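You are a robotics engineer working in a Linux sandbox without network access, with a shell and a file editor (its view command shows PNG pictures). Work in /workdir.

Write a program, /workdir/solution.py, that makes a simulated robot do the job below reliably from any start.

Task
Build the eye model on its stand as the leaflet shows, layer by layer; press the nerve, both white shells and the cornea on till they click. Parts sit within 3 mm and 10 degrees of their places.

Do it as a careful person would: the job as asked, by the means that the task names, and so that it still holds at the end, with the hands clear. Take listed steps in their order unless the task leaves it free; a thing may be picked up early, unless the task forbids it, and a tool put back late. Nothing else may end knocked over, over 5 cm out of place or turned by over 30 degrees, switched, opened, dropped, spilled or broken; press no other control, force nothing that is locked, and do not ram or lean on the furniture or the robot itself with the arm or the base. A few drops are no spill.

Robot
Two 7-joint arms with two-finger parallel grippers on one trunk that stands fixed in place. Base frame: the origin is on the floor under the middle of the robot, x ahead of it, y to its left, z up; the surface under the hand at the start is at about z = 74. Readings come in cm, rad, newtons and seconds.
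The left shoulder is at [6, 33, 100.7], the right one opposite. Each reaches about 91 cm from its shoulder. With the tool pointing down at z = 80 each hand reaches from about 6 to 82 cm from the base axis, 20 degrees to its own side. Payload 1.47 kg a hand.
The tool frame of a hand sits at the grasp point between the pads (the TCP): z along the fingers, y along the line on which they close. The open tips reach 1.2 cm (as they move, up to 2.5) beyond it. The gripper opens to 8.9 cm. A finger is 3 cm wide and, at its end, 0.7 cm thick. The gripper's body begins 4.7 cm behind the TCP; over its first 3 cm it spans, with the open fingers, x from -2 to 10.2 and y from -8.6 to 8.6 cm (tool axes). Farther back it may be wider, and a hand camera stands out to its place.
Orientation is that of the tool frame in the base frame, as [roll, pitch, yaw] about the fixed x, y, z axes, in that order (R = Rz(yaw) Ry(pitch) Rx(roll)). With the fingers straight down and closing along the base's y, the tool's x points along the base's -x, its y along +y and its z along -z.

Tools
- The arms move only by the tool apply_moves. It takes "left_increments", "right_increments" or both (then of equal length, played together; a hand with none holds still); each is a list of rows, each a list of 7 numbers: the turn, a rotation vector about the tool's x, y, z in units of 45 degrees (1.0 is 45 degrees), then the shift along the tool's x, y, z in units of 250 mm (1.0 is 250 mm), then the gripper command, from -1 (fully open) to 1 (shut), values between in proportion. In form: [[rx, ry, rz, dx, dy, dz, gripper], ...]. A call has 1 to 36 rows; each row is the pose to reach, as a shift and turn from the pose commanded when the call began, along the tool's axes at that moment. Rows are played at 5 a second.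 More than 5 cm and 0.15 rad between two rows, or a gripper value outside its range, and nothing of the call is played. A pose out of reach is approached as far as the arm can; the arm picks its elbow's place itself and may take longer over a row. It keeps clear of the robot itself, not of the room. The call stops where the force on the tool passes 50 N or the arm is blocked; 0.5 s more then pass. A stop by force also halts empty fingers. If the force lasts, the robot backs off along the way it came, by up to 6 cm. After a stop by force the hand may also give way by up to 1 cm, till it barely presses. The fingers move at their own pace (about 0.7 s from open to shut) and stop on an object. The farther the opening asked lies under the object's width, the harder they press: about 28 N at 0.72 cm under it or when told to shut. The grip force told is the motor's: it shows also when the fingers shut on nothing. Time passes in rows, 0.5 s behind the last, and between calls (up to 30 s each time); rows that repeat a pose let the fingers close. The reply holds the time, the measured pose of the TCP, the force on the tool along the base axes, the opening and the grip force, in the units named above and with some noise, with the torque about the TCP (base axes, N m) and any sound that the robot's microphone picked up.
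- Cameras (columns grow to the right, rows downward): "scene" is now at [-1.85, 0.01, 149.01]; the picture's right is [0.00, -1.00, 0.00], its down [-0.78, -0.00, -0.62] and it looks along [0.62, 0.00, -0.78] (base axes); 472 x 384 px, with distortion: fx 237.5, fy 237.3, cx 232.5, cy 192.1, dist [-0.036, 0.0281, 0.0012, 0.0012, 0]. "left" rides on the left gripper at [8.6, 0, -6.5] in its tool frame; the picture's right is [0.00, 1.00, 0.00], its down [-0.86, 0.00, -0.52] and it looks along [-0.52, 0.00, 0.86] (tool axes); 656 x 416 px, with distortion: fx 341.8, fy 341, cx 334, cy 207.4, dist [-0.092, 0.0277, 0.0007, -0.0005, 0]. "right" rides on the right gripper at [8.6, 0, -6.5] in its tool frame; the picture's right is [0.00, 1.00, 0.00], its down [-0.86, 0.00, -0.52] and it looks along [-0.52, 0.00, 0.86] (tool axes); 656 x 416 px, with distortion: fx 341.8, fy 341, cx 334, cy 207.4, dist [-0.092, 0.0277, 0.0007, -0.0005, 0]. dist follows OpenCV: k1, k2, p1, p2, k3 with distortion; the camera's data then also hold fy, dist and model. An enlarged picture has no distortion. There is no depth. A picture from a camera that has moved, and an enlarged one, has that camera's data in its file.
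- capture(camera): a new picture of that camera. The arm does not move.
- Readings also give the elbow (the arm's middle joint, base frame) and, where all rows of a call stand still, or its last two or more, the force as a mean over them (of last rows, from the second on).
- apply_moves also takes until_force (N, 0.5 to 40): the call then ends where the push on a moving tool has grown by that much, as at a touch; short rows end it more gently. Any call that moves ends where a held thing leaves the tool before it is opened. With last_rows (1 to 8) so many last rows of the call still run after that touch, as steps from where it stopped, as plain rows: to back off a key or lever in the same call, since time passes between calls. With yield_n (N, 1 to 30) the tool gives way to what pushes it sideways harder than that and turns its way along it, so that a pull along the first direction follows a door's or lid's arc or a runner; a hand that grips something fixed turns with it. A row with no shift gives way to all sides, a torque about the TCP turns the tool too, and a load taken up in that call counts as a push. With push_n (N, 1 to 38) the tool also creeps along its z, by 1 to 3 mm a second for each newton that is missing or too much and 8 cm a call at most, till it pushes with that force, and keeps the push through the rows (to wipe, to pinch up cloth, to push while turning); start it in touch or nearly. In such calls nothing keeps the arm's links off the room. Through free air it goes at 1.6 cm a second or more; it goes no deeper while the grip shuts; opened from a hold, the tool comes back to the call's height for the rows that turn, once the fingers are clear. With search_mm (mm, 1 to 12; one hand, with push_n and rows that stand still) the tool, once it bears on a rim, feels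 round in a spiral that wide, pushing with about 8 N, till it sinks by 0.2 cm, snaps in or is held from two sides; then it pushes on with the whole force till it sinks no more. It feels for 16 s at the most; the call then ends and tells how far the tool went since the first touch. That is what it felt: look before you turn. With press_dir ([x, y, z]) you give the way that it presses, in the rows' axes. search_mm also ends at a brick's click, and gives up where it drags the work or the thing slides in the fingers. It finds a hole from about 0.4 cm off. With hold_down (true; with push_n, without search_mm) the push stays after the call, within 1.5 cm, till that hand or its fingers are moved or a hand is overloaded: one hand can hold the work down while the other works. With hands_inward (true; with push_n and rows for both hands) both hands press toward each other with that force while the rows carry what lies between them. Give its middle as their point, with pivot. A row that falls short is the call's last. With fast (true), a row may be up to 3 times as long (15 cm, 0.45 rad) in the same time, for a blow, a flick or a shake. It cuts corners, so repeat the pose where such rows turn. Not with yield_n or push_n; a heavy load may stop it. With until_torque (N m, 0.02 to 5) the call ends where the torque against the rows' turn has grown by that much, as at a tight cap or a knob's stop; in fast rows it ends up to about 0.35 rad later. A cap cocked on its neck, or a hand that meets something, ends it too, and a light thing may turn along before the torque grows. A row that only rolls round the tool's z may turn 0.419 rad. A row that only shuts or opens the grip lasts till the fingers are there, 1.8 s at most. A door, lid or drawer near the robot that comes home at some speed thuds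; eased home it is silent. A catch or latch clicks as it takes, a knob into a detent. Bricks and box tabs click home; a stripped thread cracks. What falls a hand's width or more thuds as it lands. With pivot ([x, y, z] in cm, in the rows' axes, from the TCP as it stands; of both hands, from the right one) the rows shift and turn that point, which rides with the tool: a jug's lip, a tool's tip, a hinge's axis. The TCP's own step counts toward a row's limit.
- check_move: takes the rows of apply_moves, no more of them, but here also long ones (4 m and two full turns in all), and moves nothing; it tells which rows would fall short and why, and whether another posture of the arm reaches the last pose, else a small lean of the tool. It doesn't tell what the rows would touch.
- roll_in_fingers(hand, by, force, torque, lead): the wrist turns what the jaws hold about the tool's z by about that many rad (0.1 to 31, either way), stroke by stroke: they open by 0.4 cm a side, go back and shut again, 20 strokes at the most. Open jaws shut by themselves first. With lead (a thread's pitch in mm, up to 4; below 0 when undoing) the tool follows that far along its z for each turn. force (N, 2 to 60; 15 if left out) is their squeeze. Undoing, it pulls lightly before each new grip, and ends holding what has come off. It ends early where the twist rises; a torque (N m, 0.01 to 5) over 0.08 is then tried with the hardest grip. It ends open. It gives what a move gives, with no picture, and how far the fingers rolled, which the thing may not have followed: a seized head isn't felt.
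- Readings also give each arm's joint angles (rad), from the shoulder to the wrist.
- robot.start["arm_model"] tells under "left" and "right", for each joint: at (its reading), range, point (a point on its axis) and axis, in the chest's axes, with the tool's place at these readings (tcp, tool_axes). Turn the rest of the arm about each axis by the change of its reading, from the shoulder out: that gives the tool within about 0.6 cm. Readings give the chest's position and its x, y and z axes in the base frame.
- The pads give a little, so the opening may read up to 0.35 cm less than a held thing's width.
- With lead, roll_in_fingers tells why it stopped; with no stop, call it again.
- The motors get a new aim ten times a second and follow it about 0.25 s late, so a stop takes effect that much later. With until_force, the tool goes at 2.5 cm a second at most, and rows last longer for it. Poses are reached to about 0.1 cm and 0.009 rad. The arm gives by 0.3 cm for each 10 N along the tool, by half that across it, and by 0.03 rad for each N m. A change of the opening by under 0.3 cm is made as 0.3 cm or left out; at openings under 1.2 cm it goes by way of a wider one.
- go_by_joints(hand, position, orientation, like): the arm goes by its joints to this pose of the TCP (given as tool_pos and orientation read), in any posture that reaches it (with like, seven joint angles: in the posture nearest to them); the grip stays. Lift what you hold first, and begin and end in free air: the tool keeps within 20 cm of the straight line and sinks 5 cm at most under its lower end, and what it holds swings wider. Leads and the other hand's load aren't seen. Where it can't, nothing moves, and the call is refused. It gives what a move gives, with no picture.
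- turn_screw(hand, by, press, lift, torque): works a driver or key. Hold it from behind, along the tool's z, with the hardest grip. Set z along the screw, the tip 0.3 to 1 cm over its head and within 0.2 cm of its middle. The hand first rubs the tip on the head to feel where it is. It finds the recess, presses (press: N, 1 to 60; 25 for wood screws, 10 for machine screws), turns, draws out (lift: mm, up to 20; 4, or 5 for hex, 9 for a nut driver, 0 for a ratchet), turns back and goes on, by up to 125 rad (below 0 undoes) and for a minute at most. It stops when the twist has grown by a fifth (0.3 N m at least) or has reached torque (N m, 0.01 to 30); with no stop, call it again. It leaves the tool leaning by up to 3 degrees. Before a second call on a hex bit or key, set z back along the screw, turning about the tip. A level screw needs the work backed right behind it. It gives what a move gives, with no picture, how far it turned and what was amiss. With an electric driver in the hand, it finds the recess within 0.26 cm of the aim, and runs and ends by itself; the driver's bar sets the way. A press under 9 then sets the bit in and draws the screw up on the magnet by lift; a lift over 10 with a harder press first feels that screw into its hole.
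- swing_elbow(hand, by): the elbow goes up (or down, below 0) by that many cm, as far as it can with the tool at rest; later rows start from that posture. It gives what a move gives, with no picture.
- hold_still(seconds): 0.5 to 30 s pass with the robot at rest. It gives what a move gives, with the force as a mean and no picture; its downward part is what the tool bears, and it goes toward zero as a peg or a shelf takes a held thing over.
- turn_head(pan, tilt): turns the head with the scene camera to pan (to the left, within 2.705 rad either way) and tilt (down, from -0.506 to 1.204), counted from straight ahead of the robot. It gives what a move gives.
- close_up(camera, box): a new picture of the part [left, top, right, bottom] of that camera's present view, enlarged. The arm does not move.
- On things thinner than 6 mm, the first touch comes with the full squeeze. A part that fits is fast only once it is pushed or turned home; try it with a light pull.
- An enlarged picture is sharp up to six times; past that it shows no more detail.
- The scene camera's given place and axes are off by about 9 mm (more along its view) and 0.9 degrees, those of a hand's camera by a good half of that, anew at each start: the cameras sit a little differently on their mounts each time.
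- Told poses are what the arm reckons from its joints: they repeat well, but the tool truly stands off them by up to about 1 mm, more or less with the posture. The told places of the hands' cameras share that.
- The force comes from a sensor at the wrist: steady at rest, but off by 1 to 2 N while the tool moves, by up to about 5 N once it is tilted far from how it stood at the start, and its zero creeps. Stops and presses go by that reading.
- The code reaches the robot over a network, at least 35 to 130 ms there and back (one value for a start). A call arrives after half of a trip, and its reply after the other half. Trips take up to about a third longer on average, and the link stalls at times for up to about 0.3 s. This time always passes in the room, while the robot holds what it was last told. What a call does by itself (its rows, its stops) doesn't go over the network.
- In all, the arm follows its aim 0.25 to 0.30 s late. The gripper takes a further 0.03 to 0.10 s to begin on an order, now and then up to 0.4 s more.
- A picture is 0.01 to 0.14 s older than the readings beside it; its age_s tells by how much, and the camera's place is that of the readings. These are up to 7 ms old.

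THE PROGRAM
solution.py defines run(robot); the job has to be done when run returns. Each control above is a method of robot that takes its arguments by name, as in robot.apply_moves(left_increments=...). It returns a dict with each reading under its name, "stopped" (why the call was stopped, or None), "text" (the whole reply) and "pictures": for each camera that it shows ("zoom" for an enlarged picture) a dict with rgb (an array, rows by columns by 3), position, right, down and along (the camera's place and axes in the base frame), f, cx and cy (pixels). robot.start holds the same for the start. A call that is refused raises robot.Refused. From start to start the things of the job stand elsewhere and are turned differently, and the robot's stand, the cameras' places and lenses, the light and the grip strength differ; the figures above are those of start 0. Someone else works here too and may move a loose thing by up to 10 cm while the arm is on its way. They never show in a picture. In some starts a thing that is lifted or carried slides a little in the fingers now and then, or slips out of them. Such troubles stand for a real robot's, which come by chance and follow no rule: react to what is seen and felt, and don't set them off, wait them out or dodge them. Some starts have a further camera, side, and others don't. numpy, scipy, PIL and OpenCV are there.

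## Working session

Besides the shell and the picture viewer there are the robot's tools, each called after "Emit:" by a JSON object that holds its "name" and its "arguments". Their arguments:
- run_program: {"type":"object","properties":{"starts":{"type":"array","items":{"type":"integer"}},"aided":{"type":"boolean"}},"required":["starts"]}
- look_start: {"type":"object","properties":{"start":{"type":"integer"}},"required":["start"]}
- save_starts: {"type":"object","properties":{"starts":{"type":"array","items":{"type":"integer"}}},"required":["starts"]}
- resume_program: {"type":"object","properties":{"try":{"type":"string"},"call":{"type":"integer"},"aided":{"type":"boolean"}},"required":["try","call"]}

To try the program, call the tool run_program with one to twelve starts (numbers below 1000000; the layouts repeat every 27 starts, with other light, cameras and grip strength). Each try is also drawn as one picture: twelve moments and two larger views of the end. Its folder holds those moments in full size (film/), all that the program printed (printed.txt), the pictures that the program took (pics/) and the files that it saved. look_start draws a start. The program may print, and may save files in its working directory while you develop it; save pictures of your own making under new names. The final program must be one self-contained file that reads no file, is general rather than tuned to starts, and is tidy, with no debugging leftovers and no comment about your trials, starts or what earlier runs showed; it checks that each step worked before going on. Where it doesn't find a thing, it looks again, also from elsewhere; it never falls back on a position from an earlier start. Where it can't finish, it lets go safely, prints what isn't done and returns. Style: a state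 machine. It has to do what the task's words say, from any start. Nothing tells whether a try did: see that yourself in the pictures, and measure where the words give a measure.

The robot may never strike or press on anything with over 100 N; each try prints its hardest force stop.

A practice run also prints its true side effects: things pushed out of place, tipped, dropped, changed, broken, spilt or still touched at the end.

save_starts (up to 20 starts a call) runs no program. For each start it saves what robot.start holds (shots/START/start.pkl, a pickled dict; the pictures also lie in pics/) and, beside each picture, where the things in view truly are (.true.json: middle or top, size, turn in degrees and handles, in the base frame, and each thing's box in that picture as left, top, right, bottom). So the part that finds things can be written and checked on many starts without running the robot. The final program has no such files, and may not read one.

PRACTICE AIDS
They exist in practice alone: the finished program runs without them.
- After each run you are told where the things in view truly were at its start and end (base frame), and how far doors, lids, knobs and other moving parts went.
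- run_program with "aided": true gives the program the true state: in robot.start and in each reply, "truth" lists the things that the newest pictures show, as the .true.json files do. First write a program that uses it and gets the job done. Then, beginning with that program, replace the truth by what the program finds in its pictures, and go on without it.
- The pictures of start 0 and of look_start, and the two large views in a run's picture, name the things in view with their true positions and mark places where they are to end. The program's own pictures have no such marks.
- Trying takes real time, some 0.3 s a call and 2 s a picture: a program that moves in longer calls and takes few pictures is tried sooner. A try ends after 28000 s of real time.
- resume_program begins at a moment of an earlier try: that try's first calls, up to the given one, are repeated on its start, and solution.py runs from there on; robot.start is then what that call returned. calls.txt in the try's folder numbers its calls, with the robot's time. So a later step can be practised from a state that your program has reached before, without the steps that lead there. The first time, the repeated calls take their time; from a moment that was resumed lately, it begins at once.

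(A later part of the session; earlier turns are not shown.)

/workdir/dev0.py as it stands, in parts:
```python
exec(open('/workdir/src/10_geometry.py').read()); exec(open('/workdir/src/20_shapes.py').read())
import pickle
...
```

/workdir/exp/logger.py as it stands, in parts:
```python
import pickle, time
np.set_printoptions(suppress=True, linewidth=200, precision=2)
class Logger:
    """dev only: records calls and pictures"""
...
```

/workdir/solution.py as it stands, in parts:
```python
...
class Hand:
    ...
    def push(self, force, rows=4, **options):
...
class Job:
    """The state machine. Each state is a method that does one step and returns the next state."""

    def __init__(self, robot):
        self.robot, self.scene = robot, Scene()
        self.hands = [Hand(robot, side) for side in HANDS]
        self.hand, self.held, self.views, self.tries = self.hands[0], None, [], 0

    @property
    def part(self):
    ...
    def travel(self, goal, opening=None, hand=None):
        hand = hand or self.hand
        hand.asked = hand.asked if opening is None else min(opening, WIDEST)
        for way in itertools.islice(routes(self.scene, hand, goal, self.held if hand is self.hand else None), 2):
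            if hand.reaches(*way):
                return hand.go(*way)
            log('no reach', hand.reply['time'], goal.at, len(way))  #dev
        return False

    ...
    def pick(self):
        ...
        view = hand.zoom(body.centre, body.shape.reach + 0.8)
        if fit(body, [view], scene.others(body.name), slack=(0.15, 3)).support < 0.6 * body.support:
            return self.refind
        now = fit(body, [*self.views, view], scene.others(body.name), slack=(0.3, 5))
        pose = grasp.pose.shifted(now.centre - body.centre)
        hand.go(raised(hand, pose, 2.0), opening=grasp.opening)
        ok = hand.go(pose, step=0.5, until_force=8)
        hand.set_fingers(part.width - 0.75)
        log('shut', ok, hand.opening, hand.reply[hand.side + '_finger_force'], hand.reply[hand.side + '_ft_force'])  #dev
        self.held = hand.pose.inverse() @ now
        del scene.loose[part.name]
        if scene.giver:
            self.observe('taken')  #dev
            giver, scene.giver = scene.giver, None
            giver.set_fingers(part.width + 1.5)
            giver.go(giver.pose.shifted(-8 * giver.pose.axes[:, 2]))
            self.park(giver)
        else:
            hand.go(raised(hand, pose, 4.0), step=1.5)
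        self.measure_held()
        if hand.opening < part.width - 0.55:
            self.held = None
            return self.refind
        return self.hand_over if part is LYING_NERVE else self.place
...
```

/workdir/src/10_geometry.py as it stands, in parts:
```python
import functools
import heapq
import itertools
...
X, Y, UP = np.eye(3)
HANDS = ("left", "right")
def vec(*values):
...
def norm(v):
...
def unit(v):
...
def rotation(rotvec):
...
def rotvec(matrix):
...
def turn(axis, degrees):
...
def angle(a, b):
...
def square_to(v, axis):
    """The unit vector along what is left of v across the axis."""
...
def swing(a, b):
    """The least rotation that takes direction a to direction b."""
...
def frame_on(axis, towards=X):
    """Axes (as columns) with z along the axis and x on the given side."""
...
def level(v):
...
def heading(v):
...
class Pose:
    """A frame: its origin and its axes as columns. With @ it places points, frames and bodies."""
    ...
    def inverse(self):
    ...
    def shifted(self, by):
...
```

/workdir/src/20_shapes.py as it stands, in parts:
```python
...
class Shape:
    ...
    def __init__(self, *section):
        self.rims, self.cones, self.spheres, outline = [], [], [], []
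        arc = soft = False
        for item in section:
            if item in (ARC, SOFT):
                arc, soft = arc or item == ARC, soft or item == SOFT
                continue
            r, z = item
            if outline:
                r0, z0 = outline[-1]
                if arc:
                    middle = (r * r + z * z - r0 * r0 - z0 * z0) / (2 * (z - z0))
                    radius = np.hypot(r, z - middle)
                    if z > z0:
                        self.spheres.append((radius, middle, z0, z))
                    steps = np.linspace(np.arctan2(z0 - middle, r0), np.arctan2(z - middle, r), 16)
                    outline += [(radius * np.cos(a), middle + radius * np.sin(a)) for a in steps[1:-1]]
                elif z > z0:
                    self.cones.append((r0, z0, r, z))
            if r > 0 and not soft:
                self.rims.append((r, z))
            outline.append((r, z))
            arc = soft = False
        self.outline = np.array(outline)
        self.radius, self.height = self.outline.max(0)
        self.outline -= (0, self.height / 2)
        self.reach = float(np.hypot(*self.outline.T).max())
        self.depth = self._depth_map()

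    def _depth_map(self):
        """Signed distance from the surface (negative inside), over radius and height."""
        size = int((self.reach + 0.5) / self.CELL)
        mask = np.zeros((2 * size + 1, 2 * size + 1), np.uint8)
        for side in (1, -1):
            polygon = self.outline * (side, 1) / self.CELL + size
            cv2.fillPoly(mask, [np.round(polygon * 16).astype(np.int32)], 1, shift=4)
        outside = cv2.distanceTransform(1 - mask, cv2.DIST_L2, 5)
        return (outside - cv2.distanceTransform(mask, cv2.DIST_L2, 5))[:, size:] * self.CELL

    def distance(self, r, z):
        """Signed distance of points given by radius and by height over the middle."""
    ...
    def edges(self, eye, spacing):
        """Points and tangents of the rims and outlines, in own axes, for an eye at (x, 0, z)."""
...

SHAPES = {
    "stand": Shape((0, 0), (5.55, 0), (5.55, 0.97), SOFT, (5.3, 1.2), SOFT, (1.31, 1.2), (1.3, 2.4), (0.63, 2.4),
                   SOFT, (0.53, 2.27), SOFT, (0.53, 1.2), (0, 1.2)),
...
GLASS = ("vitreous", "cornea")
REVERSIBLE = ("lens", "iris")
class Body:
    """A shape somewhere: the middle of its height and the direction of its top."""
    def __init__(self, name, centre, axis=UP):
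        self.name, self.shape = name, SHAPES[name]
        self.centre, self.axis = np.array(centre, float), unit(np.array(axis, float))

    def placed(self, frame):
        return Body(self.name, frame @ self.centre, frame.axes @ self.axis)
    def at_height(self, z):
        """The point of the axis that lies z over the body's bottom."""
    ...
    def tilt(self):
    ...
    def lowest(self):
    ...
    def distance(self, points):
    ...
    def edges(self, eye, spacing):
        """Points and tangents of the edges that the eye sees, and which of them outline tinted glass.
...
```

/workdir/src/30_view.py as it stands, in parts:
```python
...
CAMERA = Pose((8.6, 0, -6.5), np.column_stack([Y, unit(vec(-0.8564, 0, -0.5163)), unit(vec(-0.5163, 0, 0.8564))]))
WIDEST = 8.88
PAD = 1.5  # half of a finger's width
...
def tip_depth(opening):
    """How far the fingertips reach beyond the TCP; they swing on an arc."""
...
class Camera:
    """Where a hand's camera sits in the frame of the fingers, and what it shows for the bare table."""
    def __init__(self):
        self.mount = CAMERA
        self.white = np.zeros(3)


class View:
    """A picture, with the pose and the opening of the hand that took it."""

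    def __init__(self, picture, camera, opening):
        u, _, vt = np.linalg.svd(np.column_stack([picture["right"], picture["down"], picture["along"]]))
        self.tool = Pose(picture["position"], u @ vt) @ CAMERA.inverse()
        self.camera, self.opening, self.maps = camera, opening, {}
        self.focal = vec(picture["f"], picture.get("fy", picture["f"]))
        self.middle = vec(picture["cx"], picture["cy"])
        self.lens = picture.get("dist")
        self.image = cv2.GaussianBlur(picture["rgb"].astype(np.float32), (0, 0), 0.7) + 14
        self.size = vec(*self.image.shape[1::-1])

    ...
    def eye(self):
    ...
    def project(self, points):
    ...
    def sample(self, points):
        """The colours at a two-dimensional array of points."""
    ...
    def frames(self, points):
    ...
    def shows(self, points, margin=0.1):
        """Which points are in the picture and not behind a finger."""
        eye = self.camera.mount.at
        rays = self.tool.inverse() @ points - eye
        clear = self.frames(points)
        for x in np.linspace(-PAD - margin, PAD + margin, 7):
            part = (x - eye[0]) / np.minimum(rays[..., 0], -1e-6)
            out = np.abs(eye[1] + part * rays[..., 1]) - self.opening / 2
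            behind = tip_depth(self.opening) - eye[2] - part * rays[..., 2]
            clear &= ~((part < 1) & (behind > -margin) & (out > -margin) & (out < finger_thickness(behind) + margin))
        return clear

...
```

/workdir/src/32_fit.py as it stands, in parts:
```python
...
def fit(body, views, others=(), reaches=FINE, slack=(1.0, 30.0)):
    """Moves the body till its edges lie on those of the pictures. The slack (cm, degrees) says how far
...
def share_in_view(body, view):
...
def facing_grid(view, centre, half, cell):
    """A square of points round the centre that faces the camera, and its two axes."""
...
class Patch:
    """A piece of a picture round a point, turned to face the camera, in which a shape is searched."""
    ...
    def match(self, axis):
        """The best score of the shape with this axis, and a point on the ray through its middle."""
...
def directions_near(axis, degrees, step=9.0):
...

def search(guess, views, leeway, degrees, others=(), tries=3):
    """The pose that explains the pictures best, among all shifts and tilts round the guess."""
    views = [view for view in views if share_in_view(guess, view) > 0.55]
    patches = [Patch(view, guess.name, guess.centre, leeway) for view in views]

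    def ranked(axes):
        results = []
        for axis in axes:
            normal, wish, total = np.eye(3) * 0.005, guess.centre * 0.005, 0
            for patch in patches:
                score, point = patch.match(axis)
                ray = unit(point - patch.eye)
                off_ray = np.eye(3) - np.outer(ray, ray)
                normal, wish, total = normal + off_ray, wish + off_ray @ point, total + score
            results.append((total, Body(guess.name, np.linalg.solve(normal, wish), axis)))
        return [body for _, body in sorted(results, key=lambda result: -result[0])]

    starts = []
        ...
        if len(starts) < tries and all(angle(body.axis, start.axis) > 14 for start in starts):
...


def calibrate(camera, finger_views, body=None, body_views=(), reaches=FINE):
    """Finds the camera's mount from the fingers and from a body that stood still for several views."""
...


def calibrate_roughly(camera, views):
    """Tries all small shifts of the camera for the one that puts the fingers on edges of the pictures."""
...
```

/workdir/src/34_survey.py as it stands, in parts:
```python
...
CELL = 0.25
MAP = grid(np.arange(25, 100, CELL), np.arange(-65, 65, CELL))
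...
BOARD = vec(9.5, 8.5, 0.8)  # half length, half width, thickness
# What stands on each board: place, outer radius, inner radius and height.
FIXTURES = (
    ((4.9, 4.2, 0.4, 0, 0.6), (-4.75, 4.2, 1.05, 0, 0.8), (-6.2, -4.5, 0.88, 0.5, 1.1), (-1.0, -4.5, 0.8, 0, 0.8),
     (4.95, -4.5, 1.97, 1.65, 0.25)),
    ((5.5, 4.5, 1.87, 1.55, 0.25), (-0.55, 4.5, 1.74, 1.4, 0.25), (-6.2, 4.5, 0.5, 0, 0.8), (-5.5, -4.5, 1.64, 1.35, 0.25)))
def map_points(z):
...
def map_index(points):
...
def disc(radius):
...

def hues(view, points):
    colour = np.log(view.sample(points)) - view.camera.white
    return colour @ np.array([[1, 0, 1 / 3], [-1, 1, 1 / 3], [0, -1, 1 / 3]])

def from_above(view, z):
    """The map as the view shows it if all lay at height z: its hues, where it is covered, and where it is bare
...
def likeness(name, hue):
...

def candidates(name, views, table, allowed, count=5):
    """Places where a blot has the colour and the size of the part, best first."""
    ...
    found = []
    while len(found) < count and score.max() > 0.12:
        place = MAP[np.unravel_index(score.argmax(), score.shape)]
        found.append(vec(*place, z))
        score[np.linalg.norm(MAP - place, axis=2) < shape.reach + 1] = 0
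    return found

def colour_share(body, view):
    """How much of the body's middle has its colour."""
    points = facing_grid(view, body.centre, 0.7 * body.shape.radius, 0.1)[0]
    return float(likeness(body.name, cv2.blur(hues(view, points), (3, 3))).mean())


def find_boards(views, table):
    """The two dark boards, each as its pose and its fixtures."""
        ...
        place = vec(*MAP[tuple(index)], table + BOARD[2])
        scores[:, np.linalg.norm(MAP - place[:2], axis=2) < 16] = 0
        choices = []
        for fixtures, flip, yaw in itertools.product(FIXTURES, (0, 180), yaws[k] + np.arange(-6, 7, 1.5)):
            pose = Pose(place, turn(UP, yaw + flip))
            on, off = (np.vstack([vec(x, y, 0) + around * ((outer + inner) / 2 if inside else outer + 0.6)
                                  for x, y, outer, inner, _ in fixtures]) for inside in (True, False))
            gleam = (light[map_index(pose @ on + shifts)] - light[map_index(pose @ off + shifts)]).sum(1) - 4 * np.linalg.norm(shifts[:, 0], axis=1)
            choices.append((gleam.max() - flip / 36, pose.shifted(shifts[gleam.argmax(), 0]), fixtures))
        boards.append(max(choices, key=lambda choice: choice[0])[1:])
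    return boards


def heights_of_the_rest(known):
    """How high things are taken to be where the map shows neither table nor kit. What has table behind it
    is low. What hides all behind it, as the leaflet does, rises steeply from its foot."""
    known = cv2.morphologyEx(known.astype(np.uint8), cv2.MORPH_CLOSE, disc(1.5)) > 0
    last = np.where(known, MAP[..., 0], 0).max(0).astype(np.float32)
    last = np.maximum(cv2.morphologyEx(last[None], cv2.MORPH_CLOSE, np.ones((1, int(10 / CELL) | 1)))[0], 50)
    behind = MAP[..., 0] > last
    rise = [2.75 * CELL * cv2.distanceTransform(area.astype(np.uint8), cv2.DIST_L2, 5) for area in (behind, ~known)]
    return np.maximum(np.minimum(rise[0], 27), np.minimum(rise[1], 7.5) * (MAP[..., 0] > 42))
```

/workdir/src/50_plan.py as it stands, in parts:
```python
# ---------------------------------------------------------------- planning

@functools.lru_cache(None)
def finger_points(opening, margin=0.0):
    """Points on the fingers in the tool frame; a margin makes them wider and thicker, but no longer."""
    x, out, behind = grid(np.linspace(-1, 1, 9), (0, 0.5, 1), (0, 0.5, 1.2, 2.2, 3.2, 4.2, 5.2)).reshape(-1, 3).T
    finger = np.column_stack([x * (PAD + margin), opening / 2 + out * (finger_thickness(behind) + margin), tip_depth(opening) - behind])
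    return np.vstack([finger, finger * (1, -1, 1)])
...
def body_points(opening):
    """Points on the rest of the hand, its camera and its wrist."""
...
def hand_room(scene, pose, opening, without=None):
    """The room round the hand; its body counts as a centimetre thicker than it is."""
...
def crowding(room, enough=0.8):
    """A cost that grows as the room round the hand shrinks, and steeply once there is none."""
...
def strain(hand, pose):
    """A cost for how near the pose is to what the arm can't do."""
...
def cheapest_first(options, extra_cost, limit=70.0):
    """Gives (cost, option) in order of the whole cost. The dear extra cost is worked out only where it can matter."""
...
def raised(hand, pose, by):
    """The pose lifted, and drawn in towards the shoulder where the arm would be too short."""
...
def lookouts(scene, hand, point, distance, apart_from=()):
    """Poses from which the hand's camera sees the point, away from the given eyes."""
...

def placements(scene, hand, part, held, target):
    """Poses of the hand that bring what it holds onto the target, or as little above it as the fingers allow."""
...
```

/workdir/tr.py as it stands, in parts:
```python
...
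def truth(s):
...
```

View /workdir/v/a.png

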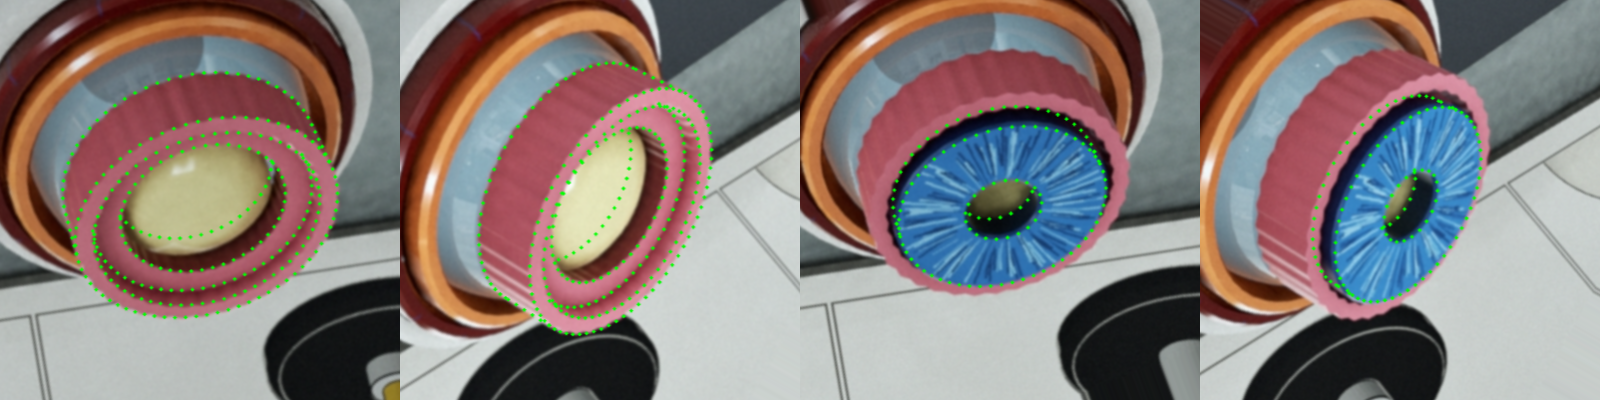

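```bash
cd /workdir; cp -r src src_ctx3; python - <<'E'
import re
def sub(f,a,b):
    s=open(f).read(); assert s.count(a)==1,(f,a,s.count(a)); open(f,'w').write(s.replace(a,b))
sub('src/10_geometry.py','import functools\n','import collections\nimport functools\n')
f='src/20_shapes.py'
sub(f,'''        self.outline = np.array(outline)
        self.radius, self.height = self.outline.max(0)
        self.outline -= (0, self.height / 2)
        self.reach = float(np.hypot(*self.outline.T).max())
        self.depth = self._depth_map()

    def _depth_map(self):
        """Signed distance from the surface (negative inside), over radius and height."""
        size = int((self.reach + 0.5) / self.CELL)
        mask = np.zeros((2 * size + 1, 2 * size + 1), np.uint8)
        for side in (1, -1):
            polygon = self.outline * (side, 1) / self.CELL + size
            cv2.fillPoly(mask, [np.round(polygon * 16).astype(np.int32)], 1, shift=4)
        outside = cv2.distanceTransform(1 - mask, cv2.DIST_L2, 5)
        return (outside - cv2.distanceTransform(mask, cv2.DIST_L2, 5))[:, size:] * self.CELL
''','''        self._measure([np.array(outline)])

    def _measure(self, outlines):
        """Finds the sizes, and the signed distance from the surface (negative inside) over radius and height."""
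        corners = np.vstack(outlines)
        self.radius, self.height = corners.max(0)
        widest = corners[corners[:, 0] > self.radius - 0.03, 1]
        self.waist = (widest.min() + widest.max()) / 2
        self.outline = corners - (0, self.height / 2)
        self.reach = float(np.hypot(*self.outline.T).max())
        size = int((self.reach + 0.5) / self.CELL)
        mask = np.zeros((2 * size + 1, 2 * size + 1), np.uint8)
        for outline, side in itertools.product(outlines, (1, -1)):
            polygon = (outline - (0, self.height / 2)) * (side, 1) / self.CELL + size
            cv2.fillPoly(mask, [np.round(polygon * 16).astype(np.int32)], 1, shift=4)
        outside = cv2.distanceTransform(1 - mask, cv2.DIST_L2, 5)
        self.depth = (outside - cv2.distanceTransform(mask, cv2.DIST_L2, 5))[:, size:] * self.CELL
''')
sub(f,'''SHAPES = {
''','''class Stack(Shape):
    """Shapes on one axis, each given by its name and the height of its bottom. Glass hides, but shows no edges."""

    def __init__(self, layers):
        shown = [(SHAPES[name], z) for name, z in layers if name not in GLASS]
        self.rims = [(r, z0 + z) for shape, z in shown for r, z0 in shape.rims]
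        self.cones = [(r0, z0 + z, r1, z1 + z) for shape, z in shown for r0, z0, r1, z1 in shape.cones]
        self.spheres = [(r, middle + z, z0 + z, z1 + z) for shape, z in shown for r, middle, z0, z1 in shape.spheres]
        self._measure([SHAPES[name].outline + (0, SHAPES[name].height / 2 + z) for name, z in layers])


SHAPES = {
''')
sub(f,'''        self.centre, self.axis = np.array(centre, float), unit(np.array(axis, float))
''','''        self.centre, self.axis = np.array(centre, float), unit(np.array(axis, float))
        self.support = self.merit = 0.0
''')
f='src/30_view.py'
sub(f,'''        self.white = np.zeros(3)
''','''        self.white = None
        self.calibrated = False
''')
sub(f,'''    """A picture, with the pose and the opening of the hand that took it."""

    def __init__(self, picture, camera, opening):
''','''    """A picture, with the pose and the opening of the hand that took it, and what it holds in the way."""

    def __init__(self, picture, camera, opening, held=None):
''')
sub(f,'self.camera, self.opening, self.maps = camera, opening, {}','self.camera, self.opening, self.held, self.maps = camera, opening, held, {}')
sub(f,'''        clear = self.frames(points)
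''','''        clear = self.frames(points)
        if self.held:
            clear &= np.linalg.norm(np.cross(unit(rays), self.held.centre - eye), axis=-1) > self.held.shape.reach
''')
f='src/32_fit.py'
s=open(f).read()
a=s.index('def search('); b=s.index('def calibrate(')
s=s[:a]+'''def search(guess, views, leeway, degrees, others=()):
    """The pose that explains the pictures best, among all shifts and tilts round the guess."""
    views = [view for view in views if share_in_view(guess, view) > 0.35]
    patches = [Patch(view, guess.name, guess.centre, leeway) for view in views]

    def ranked(axes):
        results = []
        for axis in axes:
            normal, wish, total = np.eye(3) * 0.005, guess.centre * 0.005, 0
            for patch in patches:
                score, point = patch.match(axis)
                ray = unit(point - patch.eye)
                off_ray = np.eye(3) - np.outer(ray, ray)
                normal, wish, total = normal + off_ray, wish + off_ray @ point, total + score
            results.append((total, Body(guess.name, np.linalg.solve(normal, wish), axis)))
        return [body for _, body in sorted(results, key=lambda result: -result[0])]

    tilted = []
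    for body in ranked(directions_near(guess.axis, min(degrees, 90) if guess.name in REVERSIBLE else degrees)):
        if degrees and len(tilted) < 3 and all(angle(body.axis, other.axis) > 14 for other in tilted):
            tilted.append(body)
    starts = [guess, *ranked([guess.axis]), *(ranked(directions_near(body.axis, 6, 3))[0] for body in tilted)]
    fits = [fit(body, views, others, (0.15, 0.15, 0.12, 0.1, 0.08), (0.4, 8 if degrees else 0.1)) for body in starts]
    return max(fits, key=lambda body: body.merit - abs(body.merit) * angle(body.axis, guess.axis) / 600)


'''+s[b:]
open(f,'w').write(s)
f='src/34_survey.py'
sub(f,'''def hues(view, points):
''','''def table_colour(views, table):
    """The log colour of the near part of the table, most of which is bare."""
    points, near = map_points(table), (MAP[..., 0] < 65) & (np.abs(MAP[..., 1]) < 40)
    return np.median(np.log(np.vstack([view.sample(points)[view.shows(points) & near] for view in views])), 0)


def hues(view, points):
''')
sub(f,'def candidates(name, views, table, allowed, count=5):','def candidates(name, views, table, allowed):')
sub(f,'while len(found) < count and','while len(found) < 5 and')
sub(f,'''def colour_share(body, view):
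    """How much of the body's middle has its colour."""
    points = facing_grid(view, body.centre, 0.7 * body.shape.radius, 0.1)[0]
    return float(likeness(body.name, cv2.blur(hues(view, points), (3, 3))).mean())
''','''def credit(body, views):
    """How much speaks for a fitted part, from 0 to 1: its edges, its colour, and its being right way up."""
    shares = []
    for view in views:
        if share_in_view(body, view) > 0.55:
            points = facing_grid(view, body.centre, 0.7 * body.shape.radius, 0.1)[0]
            shares.append(likeness(body.name, cv2.blur(hues(view, points), (3, 3))).mean())
    return body.support * min(2 * np.mean(shares or [0]), 1) * (1 - body.tilt() / 600)
''')
sub(f,'''        for fixtures, flip, yaw in itertools.product(FIXTURES, (0, 180), yaws[k] + np.arange(-6, 7, 1.5)):
            pose = Pose(place, turn(UP, yaw + flip))
            on, off = (np.vstack([vec(x, y, 0) + around * ((outer + inner) / 2 if inside else outer + 0.6)
                                  for x, y, outer, inner, _ in fixtures]) for inside in (True, False))
            gleam = (light[map_index(pose @ on + shifts)] - light[map_index(pose @ off + shifts)]).sum(1) - 4 * np.linalg.norm(shifts[:, 0], axis=1)
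            choices.append((gleam.max() - flip / 36, pose.shifted(shifts[gleam.argmax(), 0]), fixtures))
        boards.append(max(choices, key=lambda choice: choice[0])[1:])
''','''        fixtures = FIXTURES[int(place[1] < 0)]
        on = np.vstack([vec(x, y, 0) + around * (outer + inner) / 2 for x, y, outer, inner, _ in fixtures])
        off = np.vstack([vec(x, y, 0) + around * (outer + 0.6) for x, y, outer, _, _ in fixtures])
        for flip, yaw in itertools.product((0, 180), yaws[k] + np.arange(-9, 10, 1.5)):
            pose = Pose(place, turn(UP, yaw + flip))
            gleam = (light[map_index(pose @ on + shifts)] - light[map_index(pose @ off + shifts)]).sum(1)
            gleam -= 4 * np.linalg.norm(shifts[:, 0], axis=1) + flip / 36
            choices.append((gleam.max(), pose.shifted(shifts[gleam.argmax(), 0])))
        boards.append((max(choices, key=lambda choice: choice[0])[1], fixtures))
''')
sub(f,'# What stands on each board: place,','# What stands on the left and on the right board: place,')
sub(f,'''def heights_of_the_rest(known):
    """How high things are taken to be where the map shows neither table nor kit. What has table behind it
    is low. What hides all behind it, as the leaflet does, rises steeply from its foot."""
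    known = cv2.morphologyEx(known.astype(np.uint8), cv2.MORPH_CLOSE, disc(1.5)) > 0
''','''def heights_of_the_rest(bare, from_kit):
    """How high things are taken to be where the map shows neither table nor kit. What has table behind it
    is low, or a shadow if it is next to the kit. What hides all behind it, as the leaflet does, rises steeply."""
    known = cv2.morphologyEx((bare | (from_kit < 1)).astype(np.uint8), cv2.MORPH_CLOSE, disc(1.5)) > 0
''')
sub(f,'''    behind = MAP[..., 0] > last
    rise = [2.75 * CELL * cv2.distanceTransform(area.astype(np.uint8), cv2.DIST_L2, 5) for area in (behind, ~known)]
    return np.maximum(np.minimum(rise[0], 27), np.minimum(rise[1], 7.5) * (MAP[..., 0] > 42))
''','''    tall, low = MAP[..., 0] > last, ~known & (from_kit > 3.5) & (MAP[..., 0] > 42)
    return np.maximum(np.minimum(2.75 * inside(tall), 27), np.minimum(2.75 * inside(low), 7.5))
''')
sub(f,'''def table_colour(''','''def inside(area):
    """How far each place of the map lies within the area."""
    return CELL * cv2.distanceTransform(area.astype(np.uint8), cv2.DIST_L2, 5)


def distances(point):
    return np.linalg.norm(MAP - point[:2], axis=2)


def table_colour(''')
sub(f,'score[np.linalg.norm(MAP - place, axis=2) < shape.reach + 1] = 0','score[distances(place) < shape.reach + 1] = 0')
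sub(f,'scores[:, np.linalg.norm(MAP - place[:2], axis=2) < 16] = 0','scores[:, distances(place) < 16] = 0')
E
cat > src/36_scene.py <<'E'
# ---------------------------------------------------------------- what is where

class Part:
    """How a part is handled. Its bottom ends at seat over the table, centred on the guide. The pads pinch it
    at height pinch and reach past that by one of the bites. It may be let go as high as drop over its seat.
    It is pressed down at height press_at, with the fingers press_opening apart."""

    def __init__(self, name, guide, seat, pinch, bites, drop, press_at, press_opening, clicks=False):
        self.name, self.guide, self.seat, self.pinch, self.bites, self.drop = name, guide, seat, pinch, bites, drop
        self.press_at, self.press_opening, self.clicks = press_at, press_opening, clicks
        self.shape = SHAPES[name]
        self.width = 2 * self.shape.radius


PARTS = (
    Part("nerve", "stand", 1.36, 3.5, (0.75, 0.4), 0.0, 4.61, 0.0, clicks=True),
    Part("back shell", "nerve", 5.38, 3.35, (1.0, 0.6), 0.0, 1.33, 0.0, clicks=True),
    Part("choroid", "back shell", 6.44, 2.5, (0.35,), 0.6, 2.7, 4.3),
    Part("retina", "choroid", 6.74, 2.45, (0.35,), 0.6, 2.7, 3.7),
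    Part("vitreous", "retina", 7.01, 1.85, (0.25,), 1.1, 2.75, 2.2),
    Part("lens", "vitreous", 9.51, 0.5, (0.25,), 0.3, 0.93, 0.0),
    Part("ring", "lens", 9.77, 0.6, (0.4, 0.25), 0.2, 0.9, 2.5),
    Part("iris", "ring", 10.44, 0.25, (0.2,), 0.4, 0.4, 0.0),
    Part("front shell", "back shell", 8.78, 0.3, (0.15,), 0.1, 2.63, 2.0, clicks=True),
    Part("cornea", "front shell", 11.09, 0.55, (0.2,), 0.1, 1.36, 0.0, clicks=True),
)
NERVE = PARTS[0]
SHAPES.update({f"model {count}": Stack([("stand", 0)] + [(part.name, part.seat) for part in PARTS[:count]])
               for count in range(len(PARTS) + 1)})
# Parts of a clear colour are looked for first, so that the white and the glassy ones aren't mistaken for them.
PLAINEST_FIRST = ("nerve", "choroid", "retina", "iris", "ring", "front shell", "back shell", "vitreous", "lens", "cornea")


def hand_boxes(opening):
    """The hand without its fingers, as boxes in the tool frame: body, camera and wrist."""
    span = max(opening / 2 + 4.2, 6.0)
    return np.array([[(-2, -span, -11), (2, span, -4.7)], [(2, -3, -10), (10.2, 3, -4.7)],
                     [(-4.4, -4.4, -30), (4.4, 4.4, -11)]])


def finger_boxes(opening):
    inner, outer, tip = opening / 2, opening / 2 + 1.5, tip_depth(opening)
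    return np.array([[(-PAD, inner, -4.7), (PAD, outer, tip)], [(-PAD, -outer, -4.7), (PAD, -inner, tip)]])


class Scene:
    """The table, the boards, the stand with what is built on it, the loose parts, and the height of all else."""

    def __init__(self):
        self.table, self.foot, self.done = 74.0, None, 0
        self.boards, self.loose, self.doubts, self.giver = [], {}, [], None
        self.heights = np.zeros(MAP.shape[:2])
        self.bare = np.zeros(MAP.shape[:2], bool)

    def on_stand(self, name, height=0.0):
        return Body(name, self.foot + UP * (height + SHAPES[name].height / 2))

    def seat(self, part):
        return self.on_stand(part.name, part.seat)

    def model(self):
        return self.on_stand(f"model {self.done}")

    def built(self):
        return [] if self.foot is None else [self.on_stand("stand"), *map(self.seat, PARTS[:self.done])]

    def others(self, name=None):
        return [body for body in (*self.built(), *self.loose.values()) if body.name != name]

    def room(self, points, without=None):
        """How far the nearest of the points is from anything but the part named."""
        height = self.heights[map_index(points)]
        over = points[:, 2] - self.table - height
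        room = np.where(height > 0, over / 2, over).min()
        for pose, fixtures in self.boards:
            local = pose.inverse() @ points[points[:, 2] < self.table + 5]
            if len(local):
                out = np.abs(local[:, :2]) - BOARD[:2]
                room = min(room, np.maximum(out.max(1), local[:, 2]).min())
                for x, y, outer, inner, top in fixtures:
                    r = np.hypot(local[:, 0] - x, local[:, 1] - y)
                    room = min(room, np.maximum(np.maximum(r - outer, inner - r) - 0.2, local[:, 2] - top).min())
        if self.giver:
            local = self.giver.pose.inverse() @ points
            for low, high in (*hand_boxes(self.giver.opening), *finger_boxes(self.giver.opening)):
                room = min(room, np.maximum(low - local, local - high).max(1).min())
        for body in ([] if self.foot is None else [self.model()]) + list(self.loose.values()):
            near = points[((points - body.centre) ** 2).sum(1) < (body.shape.reach + 3) ** 2]
            if len(near) and body.name != without:
                room = min(room, body.distance(near).min())
        return float(min(room, 3.0))

    def chart(self, views):
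        """Maps the bare table and the height of what is neither table nor kit."""
        bare = np.any([from_above(view, self.table)[2] for view in views], 0)
        points = map_points(self.table)
        gaps = [(np.abs((pose.inverse() @ points)[..., :2]) - BOARD[:2]).max(2) for pose, _ in self.boards]
        from_kit = np.min(gaps + [distances(body.centre) - body.shape.reach for body in self.others()], 0)
        self.heights = heights_of_the_rest(bare, from_kit)
        self.bare = bare & (from_kit > 0) & (np.abs(MAP[..., 1]) < 40)

    def find_model(self, views):
        """Looks for the stand all over the table; tells whether it was found."""
        name = f"model {self.done}"
        for place in candidates("stand", views, self.table, True):
            found = search(Body(name, level(place) + UP * (self.table + SHAPES[name].height / 2)), views, 2.0, 0)
            log('model', found.centre, found.support)  #dev
            if found.support > 0.55 and abs(found.lowest() - self.table) < 2.5:
                self.foot = found.at_height(0)
                return True
        return False

    def track_model(self, views, others=()):
        """Brings the model's place up to date; tells whether it is still about there."""
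        found = search(self.model(), views, 1.0, 0, others)
        log('track', found.centre - self.model().centre, found.support)  #dev
        if found.support > 0.5:
            self.foot = found.at_height(0)
        return found.support > 0.5

    def find_parts(self, views, names):
        """Looks for the parts all over the table. A place that has proved wrong before counts for less."""
        self.loose = {}
        for name in sorted(names, key=PLAINEST_FIRST.index):
            places = candidates(name, views, self.table, self.heights < 8)
            if self.done < len(PARTS) and name == PARTS[self.done].name:
                places.append(self.seat(PARTS[self.done]).centre)
            best = 0.25
            for place in places:
                body = search(Body(name, place), views, 1.2 + SHAPES[name].radius / 2.2, 180)
                taken = any(norm(other.centre - body.centre) < 0.8 * max(other.shape.radius, body.shape.radius)
                            for other in self.others("stand") if other.name != name)
                worth = credit(body, views) * 0.7 ** sum(
                    doubt.name == name and norm(doubt.centre - body.centre) < 1.5 for doubt in self.doubts)
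                if worth > best and not (taken and norm(level(body.centre - self.foot)) > 1):
                    best, self.loose[name] = worth, body
                if best > 0.7:
                    break
            log('found', name, best, name in self.loose and error(self.loose[name]))  #dev


E
cat > src/40_hand.py <<'E'
# ---------------------------------------------------------------- the hands

FINGERS_DOWN = np.diag([-1.0, 1.0, -1.0])
TIDY_POSTURE = [0.1, -0.3, 0.0, 2.2, 0.0, 1.2, -2.6]


def tool_axes(yaw, lean=0.0):
    """Fingers down with the camera towards the robot, turned by yaw; a lean lowers the camera."""
    return turn(UP, yaw) @ FINGERS_DOWN @ turn(Y, -lean)


class Slipped(Exception):
    """What a hand held has left its fingers."""


class Stuck(Exception):
    """An arm has met something, or finds no way on from where it is."""


class Link:
    """The robot's controls. It keeps the newest readings, and whether a click was heard."""

    def __init__(self, robot):
        self.robot, self.readings, self.clicked = robot, robot.start, False

    def call(self, control, **arguments):
        reply = getattr(self.robot, control)(**arguments)
        self.clicked |= any(word in str(reply.get("heard")) for word in ("snap", "click"))
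        if "left_tool_pos" in reply:
            self.readings = reply
        return reply


class Hand:
    """One arm. Poses are those of the fingers, as the hand's camera reports them. What it holds is in its own frame."""

    def __init__(self, link, side):
        self.link, self.side, self.sign = link, side, 1 if side == "left" else -1
        self.start = link.robot.start
        self.shoulder = vec(*self.start["chest position"]) + self.start["arm_model"][side]["point"][0]
        self.camera, self.offset, self.asked, self.held, self.stopped = Camera(), Pose(), WIDEST, None, None

    def _read(self, name):
        return self.link.readings[f"{self.side}_{name}"]

    @property
    def pose(self):
        return Pose(self._read("tool_pos"), Rotation.from_euler("xyz", self._read("orientation")).as_matrix()) @ self.offset

    @property
    def opening(self):
        return self._read("opening")

    @property
    def force(self):
        return vec(*self._read("ft_force"))

    @property
    def joints(self):
        return self._read("joint angles")

    def _view(self, picture, held=None):
        view = View(picture, self.camera, self.opening, held)
        self.offset = self.offset @ self.pose.inverse() @ view.tool
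        return view

    def look(self):
        return self._view(self.link.call("capture", camera=self.side)["pictures"][self.side], self.held)

    def zoom(self, body, margin):
        """An enlarged picture of the body and of what lies round it."""
        wide = View(self.start["pictures"][self.side], self.camera, self.opening)
        wide.tool = self.pose
        across = frame_on(unit(body.centre - wide.eye))[:, :2].T * (body.shape.reach + margin)
        middle = wide.project(body.centre)
        half = max(np.linalg.norm(wide.project(body.centre + np.vstack([across, -across])) - middle, axis=1).max(), 20)
        middle = np.clip(middle, 0, wide.size)
        box = np.concatenate([np.maximum(middle - half, 0), np.minimum(middle + half, wide.size)])
        return self._view(self.link.call("close_up", camera=self.side, box=box.tolist())["pictures"]["zoom"])

    def winding(self, pose):
        """How far the wrist is rolled from its stop (0 to 360 degrees), and the tool's lean as a rotation vector."""
        lean = swing(-UP, pose.axes[:, 2])
        yaw = heading(-lean.T @ pose.axes[:, 0])
        return self.sign * (yaw - self._bearing(pose.at, lean)) % 360, rotvec(lean)

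    def spare_reach(self, pose):
        """How much farther the wrist could go from the shoulder."""
        along = pose.axes[:, 2]
        arm = pose.at - 24.68 * along - self.shoulder
        return 64.87 - np.hypot(arm @ along, norm(np.cross(arm, along)) - 7.6)

    def wrist_bend(self, pose):
        """How far the tool is bent down from the line of the forearm, as a sine. Near 0 the wrist flips over."""
        arm = pose.at - 24.68 * pose.axes[:, 2] - self.shoulder
        out = unit(level(arm))
        arm -= 7.6 * square_to(out, pose.axes[:, 2])
        length = np.clip(norm(arm), 6, 65)
        pitch = np.arccos((length ** 2 + 314) / (70.2 * length)) - np.arctan2(arm[2], arm @ out) + 0.22
        return -pose.axes[:, 2] @ (out * np.sin(pitch) + UP * np.cos(pitch))

    def _bearing(self, at, lean):
        return heading(at + 25 * lean[:, 2] - self.shoulder)

    def path(self, goals, step, degrees):
        """Poses through the goals. The wrist rolls the way round that stays off its stop."""
        at, (wound, lean) = self.pose.at, self.winding(self.pose)
        wound += 360 * round((180 + np.degrees(self.joints[6]) - wound) / 360)
        poses = []
        for goal in goals:
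            goal_wound, goal_lean = self.winding(goal)
            if abs(goal_wound - wound) > 335:
                goal_wound -= np.copysign(360, goal_wound - wound)
            start_yaw = self._bearing(at, rotation(lean)) + self.sign * wound
            goal_yaw = self._bearing(goal.at, rotation(goal_lean)) + self.sign * goal_wound
            swept = abs(goal_yaw - start_yaw) + np.degrees(norm(goal_lean - lean))
            count = int(max(norm(goal.at - at) / step, swept / degrees)) + 1
            for k in np.arange(1, count + 1) / count:
                axes = rotation(lean + k * (goal_lean - lean)) @ tool_axes(start_yaw + k * (goal_yaw - start_yaw))
                poses.append(Pose(at + k * (goal.at - at), axes))
            at, wound, lean = goal.at, goal_wound, goal_lean
        return poses

    def _rows(self, poses, openings=None):
        rows, turned, from_here = [], np.zeros(3), self.pose.inverse()
        for pose, opening in zip(poses, openings or [self.asked] * len(poses)):
            step = from_here @ pose
            short = rotvec(step.axes)
            turned = min((short, short - 2 * np.pi * unit(short)), key=lambda way: norm(way - turned))
            grip = float(np.clip(1 - 2 * opening / WIDEST, -1, 1))
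            rows.append([*(turned / (np.pi / 4)).tolist(), *(step.at / 25).tolist(), grip])
        return {self.side + "_increments": rows}

    def _move(self, control, **arguments):
        self.stopped = self.link.call(control, **arguments)["stopped"]
        if self.held and ("left the tool" in str(self.stopped) or self.opening < 2 * self.held.shape.radius - 0.65):
            raise Slipped
        return not self.stopped

    def _play(self, poses, openings=None, **options):
        return self._move("apply_moves", **self._rows(poses, openings), **options)

    def reaches(self, *goals):
        reply = self.link.call("check_move", **self._rows(self.path(goals, 30, 40)))
        return not any("fall short" in key for key in reply)

    def is_at(self, goal):
        return norm(self.pose.at - goal.at) < 0.4 and norm(rotvec(self.pose.axes.T @ goal.axes)) < 0.04

    def go(self, *goals, step=4.0, **options):
        """Moves through the goals; tells whether the last one was reached."""
        poses = self.path(goals, step, 8.0)
        while poses:
            if not self._play(poses[:22], **options):
                return False
            poses = poses[22:]
            if poses and norm(poses[0].at - self.pose.at) > step + 0.6:
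                return False
        return self.is_at(goals[-1])

    def withdraw(self, goal):
        """Leaves a place where the hand may have been pressing, so that one move may not be enough."""
        return any(self.go(goal, step=1.5) for _ in range(3))

    def go_by_joints(self, goal):
        try:
            return self._move("go_by_joints", hand=self.side, position=goal.at.tolist(), like=TIDY_POSTURE,
                              orientation=Rotation.from_matrix(goal.axes).as_euler("xyz").tolist())
        except self.link.robot.Refused:
            return self.go(goal)

    def set_fingers(self, opening):
        """Opens or shuts the fingers gently."""
        self.asked = float(np.clip(opening, 0, WIDEST))
        count = int(np.clip(abs(self.asked - self.opening) / 0.32, 1, 8))
        openings = np.linspace(self.opening, self.asked, count + 1)[1:].tolist() + [self.asked]
        self._play([self.pose] * len(openings), openings)

    def bear_down(self, force, rest, floor):
        """Pushes down harder and harder, up to that force, a click or the floor's height, then eases off again.
        Rest is the force read in free air. The hand gives way to what pushes it sideways."""
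        give, inward, was_clicked = 0.03, unit(level(self.shoulder - self.pose.at)), self.link.clicked
        for aim in (force, 1.0):
            for _ in range(14):
                felt, height = self.force - rest, self.pose.at[2]
                missing = aim - felt[2]
                over = height < floor or self.link.clicked != was_clicked or self.stopped
                if (missing < 0.8 or over) if aim == force else missing > -1.5:
                    break
                down = give * min(missing, max((52 - felt[2]) / 5, 2))
                step = 0.015 * level(felt) + down * (0.25 * inward - UP)
                self._play([self.pose.shifted(step * k) for k in (1 / 3, 2 / 3, 1)])
                gained = (self.force - rest - felt)[2]
                if abs(gained) > 1.5:
                    give = np.clip((down + self.pose.at[2] - height) / gained, 0.025, min(0.085, 1.7 * give))
                log(' bear', self.force - rest, self.pose.at, give * 100, self.link.clicked, self.stopped)  #dev

    def feel_for_hole(self):
        """Feels round with a light push till what the hand holds sinks in."""
        self._play([self.pose] * 4, push_n=10, search_mm=4, press_dir=(-UP @ self.pose.axes).tolist())


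E
python - <<'E'
def sub(f,a,b):
    s=open(f).read(); assert s.count(a)==1,(f,a,s.count(a)); open(f,'w').write(s.replace(a,b))
f='/workdir/src/50_plan.py'
s=open(f).read()
a=s.index('def placements(')
s=s[:a]+'''def placements(scene, hand, part, held, target, drop):
    """Poses of the hand that bring what it holds onto the target, or as little above it as the fingers allow."""
    tilted = swing(FINGERS_DOWN @ held.axis, target.axis) @ FINGERS_DOWN
    options = []
    for yaw in range(0, 360, 10) if angle(tilted[:, 2], -UP) < STEEPEST else ():
        axes = turn(UP, yaw) @ tilted
        pose = Pose(target.centre - axes @ held.centre, axes)
        options.append((strain(hand, pose) + strain(hand, pose.shifted(UP * 3)) / 4, pose))

    def extra_cost(pose):
        height = release_height(scene, part, pose)
        body = body_points(round(part.width, 1))
        return 8 * height + 150 * max(height - drop - 0.1, 0) + crowding(scene.room(pose @ body) - 1.0)

    return cheapest_first(options, extra_cost)


def release_height(scene, part, pose):
    """How far over the pose the fingers can open without touching anything."""
    fingers = np.vstack([finger_points(round(part.width + gap, 1)) for gap in (-0.2, 0.5)])
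    height = 0.0
    while height < 3:
        missing = 0.05 - scene.room(pose @ fingers + UP * height, part.name)
        if missing <= 0.005:
            break
        height += max(missing, 0.03)
    return height


def spot_for(scene, hand, part):
    """The held part as it would rest on a free piece of table: upright if the hand can lean that far."""
    axis = FINGERS_DOWN @ hand.held.axis
    axis = UP if angle(axis, UP) < STEEPEST else -UP if angle(axis, UP) > 135 else level(axis)
    free = scene.bare.copy()
    for body in scene.others(part.name):
        free &= distances(body.centre) > body.shape.reach
    cost = (5 * np.maximum(part.shape.reach + 4 - inside(free), 0) + 0.5 * np.abs(distances(hand.shoulder) - 52)
            + 0.15 * distances(hand.pose.at))
    place = vec(*MAP[np.unravel_index(cost.argmin(), cost.shape)], scene.table)
    return Body(part.name, place - UP * Body(part.name, np.zeros(3), axis).lowest(), axis)


def holds(part):
    """Ways to hold a part: the tool's lean from its axis, the height pinched, the bite, and a cost.
    Held from the side or from below, it has to be handed over. For that the nerve is best held by its lower end."""
    waists = ((0.9, 0), (0.5, 4), (2.5, 25), (4.2, 30)) if part is NERVE else ((part.shape.waist, 0),)
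    for lean in np.arange(-180, 180, 7.5):
        if abs(lean) < (25 if part is NERVE else STEEPEST):
            for bite in part.bites:
                yield lean, part.pinch, bite, 0.15 * abs(lean) + 10 * (part.bites[0] - bite)
        elif abs(lean) > 65:
            askew = min(abs(abs(lean) - 90), 180 - abs(lean))
            for (pinch, cost), bite in itertools.product(waists, (0.55, 0.4, 0.2)):
                yield lean, pinch, bite, cost + 30 * (part is not NERVE) + 0.15 * askew + 12 * (0.55 - bite)


def grasps(scene, hand, part, body):
    """Ways to take the part, as the hand's pose and opening, best first. One from which the part
    can't go straight onto the model costs as much as putting it down and taking it anew."""
    options, onward, width = [], {}, round(part.width, 1)
    spins = frame_on(body.axis, UP if 3 < body.tilt() < 177 else X)
    for spin, (lean, pinch, bite, cost) in itertools.product(range(0, 360, 15), holds(part)):
        axes = spins @ tool_axes(spin, lean)
        if axes[2, 2] > -0.57 or abs(axes[2, 1]) > 0.5:
            continue
        low_side = 0.0 if part is NERVE else round(-np.clip(2 * axes[2, 0], -1.1, 1.1), 1)
        for x in {0.0, low_side}:
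            pose = Pose(body.at_height(pinch) - axes @ vec(x, 0, tip_depth(part.width) - bite), axes)
            options.append((cost + strain(hand, pose) + abs(x) + 8 * abs(axes[2, 1]), pose))

    def widest(pose):
        """The cost of the best opening to come down with, and that opening."""
        costs = []
        for gap in (1.4, 0.7):
            thin, thick = (scene.room(pose @ finger_points(round(width + gap, 1), margin), part.name) for margin in (0, 0.4))
            costs.append((crowding(thin, 0) + 15 * max(min(thin, 0.1) - thick, 0) + 4 * (1.4 - gap), width + gap))
        return min(costs)

    def extra_cost(pose):
        cost = widest(pose)[0] + crowding(scene.room(pose @ finger_points(width), part.name), 0)
        cost += crowding(scene.room(pose @ body_points(width + 1.4)) - 1)
        held = pose.inverse() @ body
        if cost > 100 or angle(held.axis, -UP) > STEEPEST:
            return cost
        key = (*np.round(held.centre, 2), *np.round(held.axis, 2))
        if key not in onward:
            onward[key] = next(placements(scene, hand, part, held, scene.seat(part), part.drop), (np.inf,))[0]
        return cost + min(onward[key], RELAY_COST)

    for cost, pose in cheapest_first(options, extra_cost, 150.0):
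        log('option', cost)  #dev
        yield pose, widest(pose)[1]


def offerings(scene, hand):
    """Poses in which the hand, pointing inward, holds its part out for the other one: top up, or,
    if the top points away from the hand, between an upper and a lower finger."""
    axis = hand.held.axis
    for up in (Y, -Y) if axis[2] > 0.7 else (square_to(axis, UP) if abs(axis[2]) > 0.4 else axis,):
        tilted = swing(FINGERS_DOWN @ up, UP) @ FINGERS_DOWN
        axes = turn(UP, -90 * hand.sign - heading(tilted[:, 2])) @ tilted
        for x in (48, 43, 53):
            yield Pose(vec(x, 2 * hand.sign, scene.table + 13 - 7 * min(axes[2, 0], 0)) - axes @ hand.held.centre, axes)


def pressings(scene, hand, part):
    """Poses, with their costs, in which the fingertips lie on the part in its seat."""
    top, options = scene.seat(part).at_height(part.press_at), []
    for yaw, lean in itertools.product(range(0, 360, 15), (0, 5, 10, 15)):
        axes = tool_axes(yaw, lean)
        pose = Pose(top - axes[:, 2] * tip_depth(part.press_opening), axes)
        options.append((strain(hand, pose) + strain(hand, pose.shifted(UP * 3)) / 4 + 2 * lean, pose))
    return cheapest_first(options, lambda pose: crowding(scene.room(pose @ body_points(part.press_opening)) - 1.0))


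def routes(scene, hand, goal):
    """Ways to the goal that keep the hand, and what it holds, clear of everything."""
    held, opening = hand.held, max(hand.opening, hand.asked)

    def room(pose):
        free = hand_room(scene, pose, opening)
        return min(free, scene.room(pose @ held.centre[None]) - held.shape.reach + 1) if held else free

    def waypoint(pose, height, inward):
        pose = pose.shifted(UP * max(scene.table + height - pose.at[2], 0) + unit(level(hand.shoulder - pose.at)) * inward)
        return raised(hand, pose, 0)

    enough = min(1.6, room(hand.pose) - 0.15, room(goal) - 0.15)
    ways = [[goal]]
    for inward, height in itertools.product((0, 8, 16), (12, 17, 23, 30)):
        first, last = waypoint(hand.pose, height, inward), waypoint(goal, height, inward)
        ways += [[last, goal], [first, goal], [first, last, goal]]
    for way in ways:
        if all(hand.spare_reach(pose) > 0.1 and room(pose) >= enough for pose in hand.path(way, 2.0, 10.0)):
            yield way


'''
s=s.replace('''# ---------------------------------------------------------------- planning

''','''# ---------------------------------------------------------------- planning

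STEEPEST = 57.0  # how far the tool may lean from straight down, in degrees
RELAY_COST = 25.0


''')
open(f,'w').write(s)
E
cat > src/60_job.py <<'E'
# ---------------------------------------------------------------- the job

PATIENCE = 8  # how often a state may be entered for one part
FIRMEST = 47.5  # newtons
# Where the left camera surveys the table from (x, y, z, lean); the last ones only when something is missing.
VANTAGES = ((44, 27, 108, -15), (50, 10, 106, -5), (36, 4, 106, -20), (40, 44, 108, -10))


class Job:
    """The state machine. Each state is a method that does one step and returns the next state."""

    def __init__(self, robot):
        self.link, self.scene = Link(robot), Scene()
        self.hands = [Hand(self.link, side) for side in HANDS]
        self.hand = self.hands[0]
        self.views, self.goal, self.presses, self.faults = [], None, 0, []
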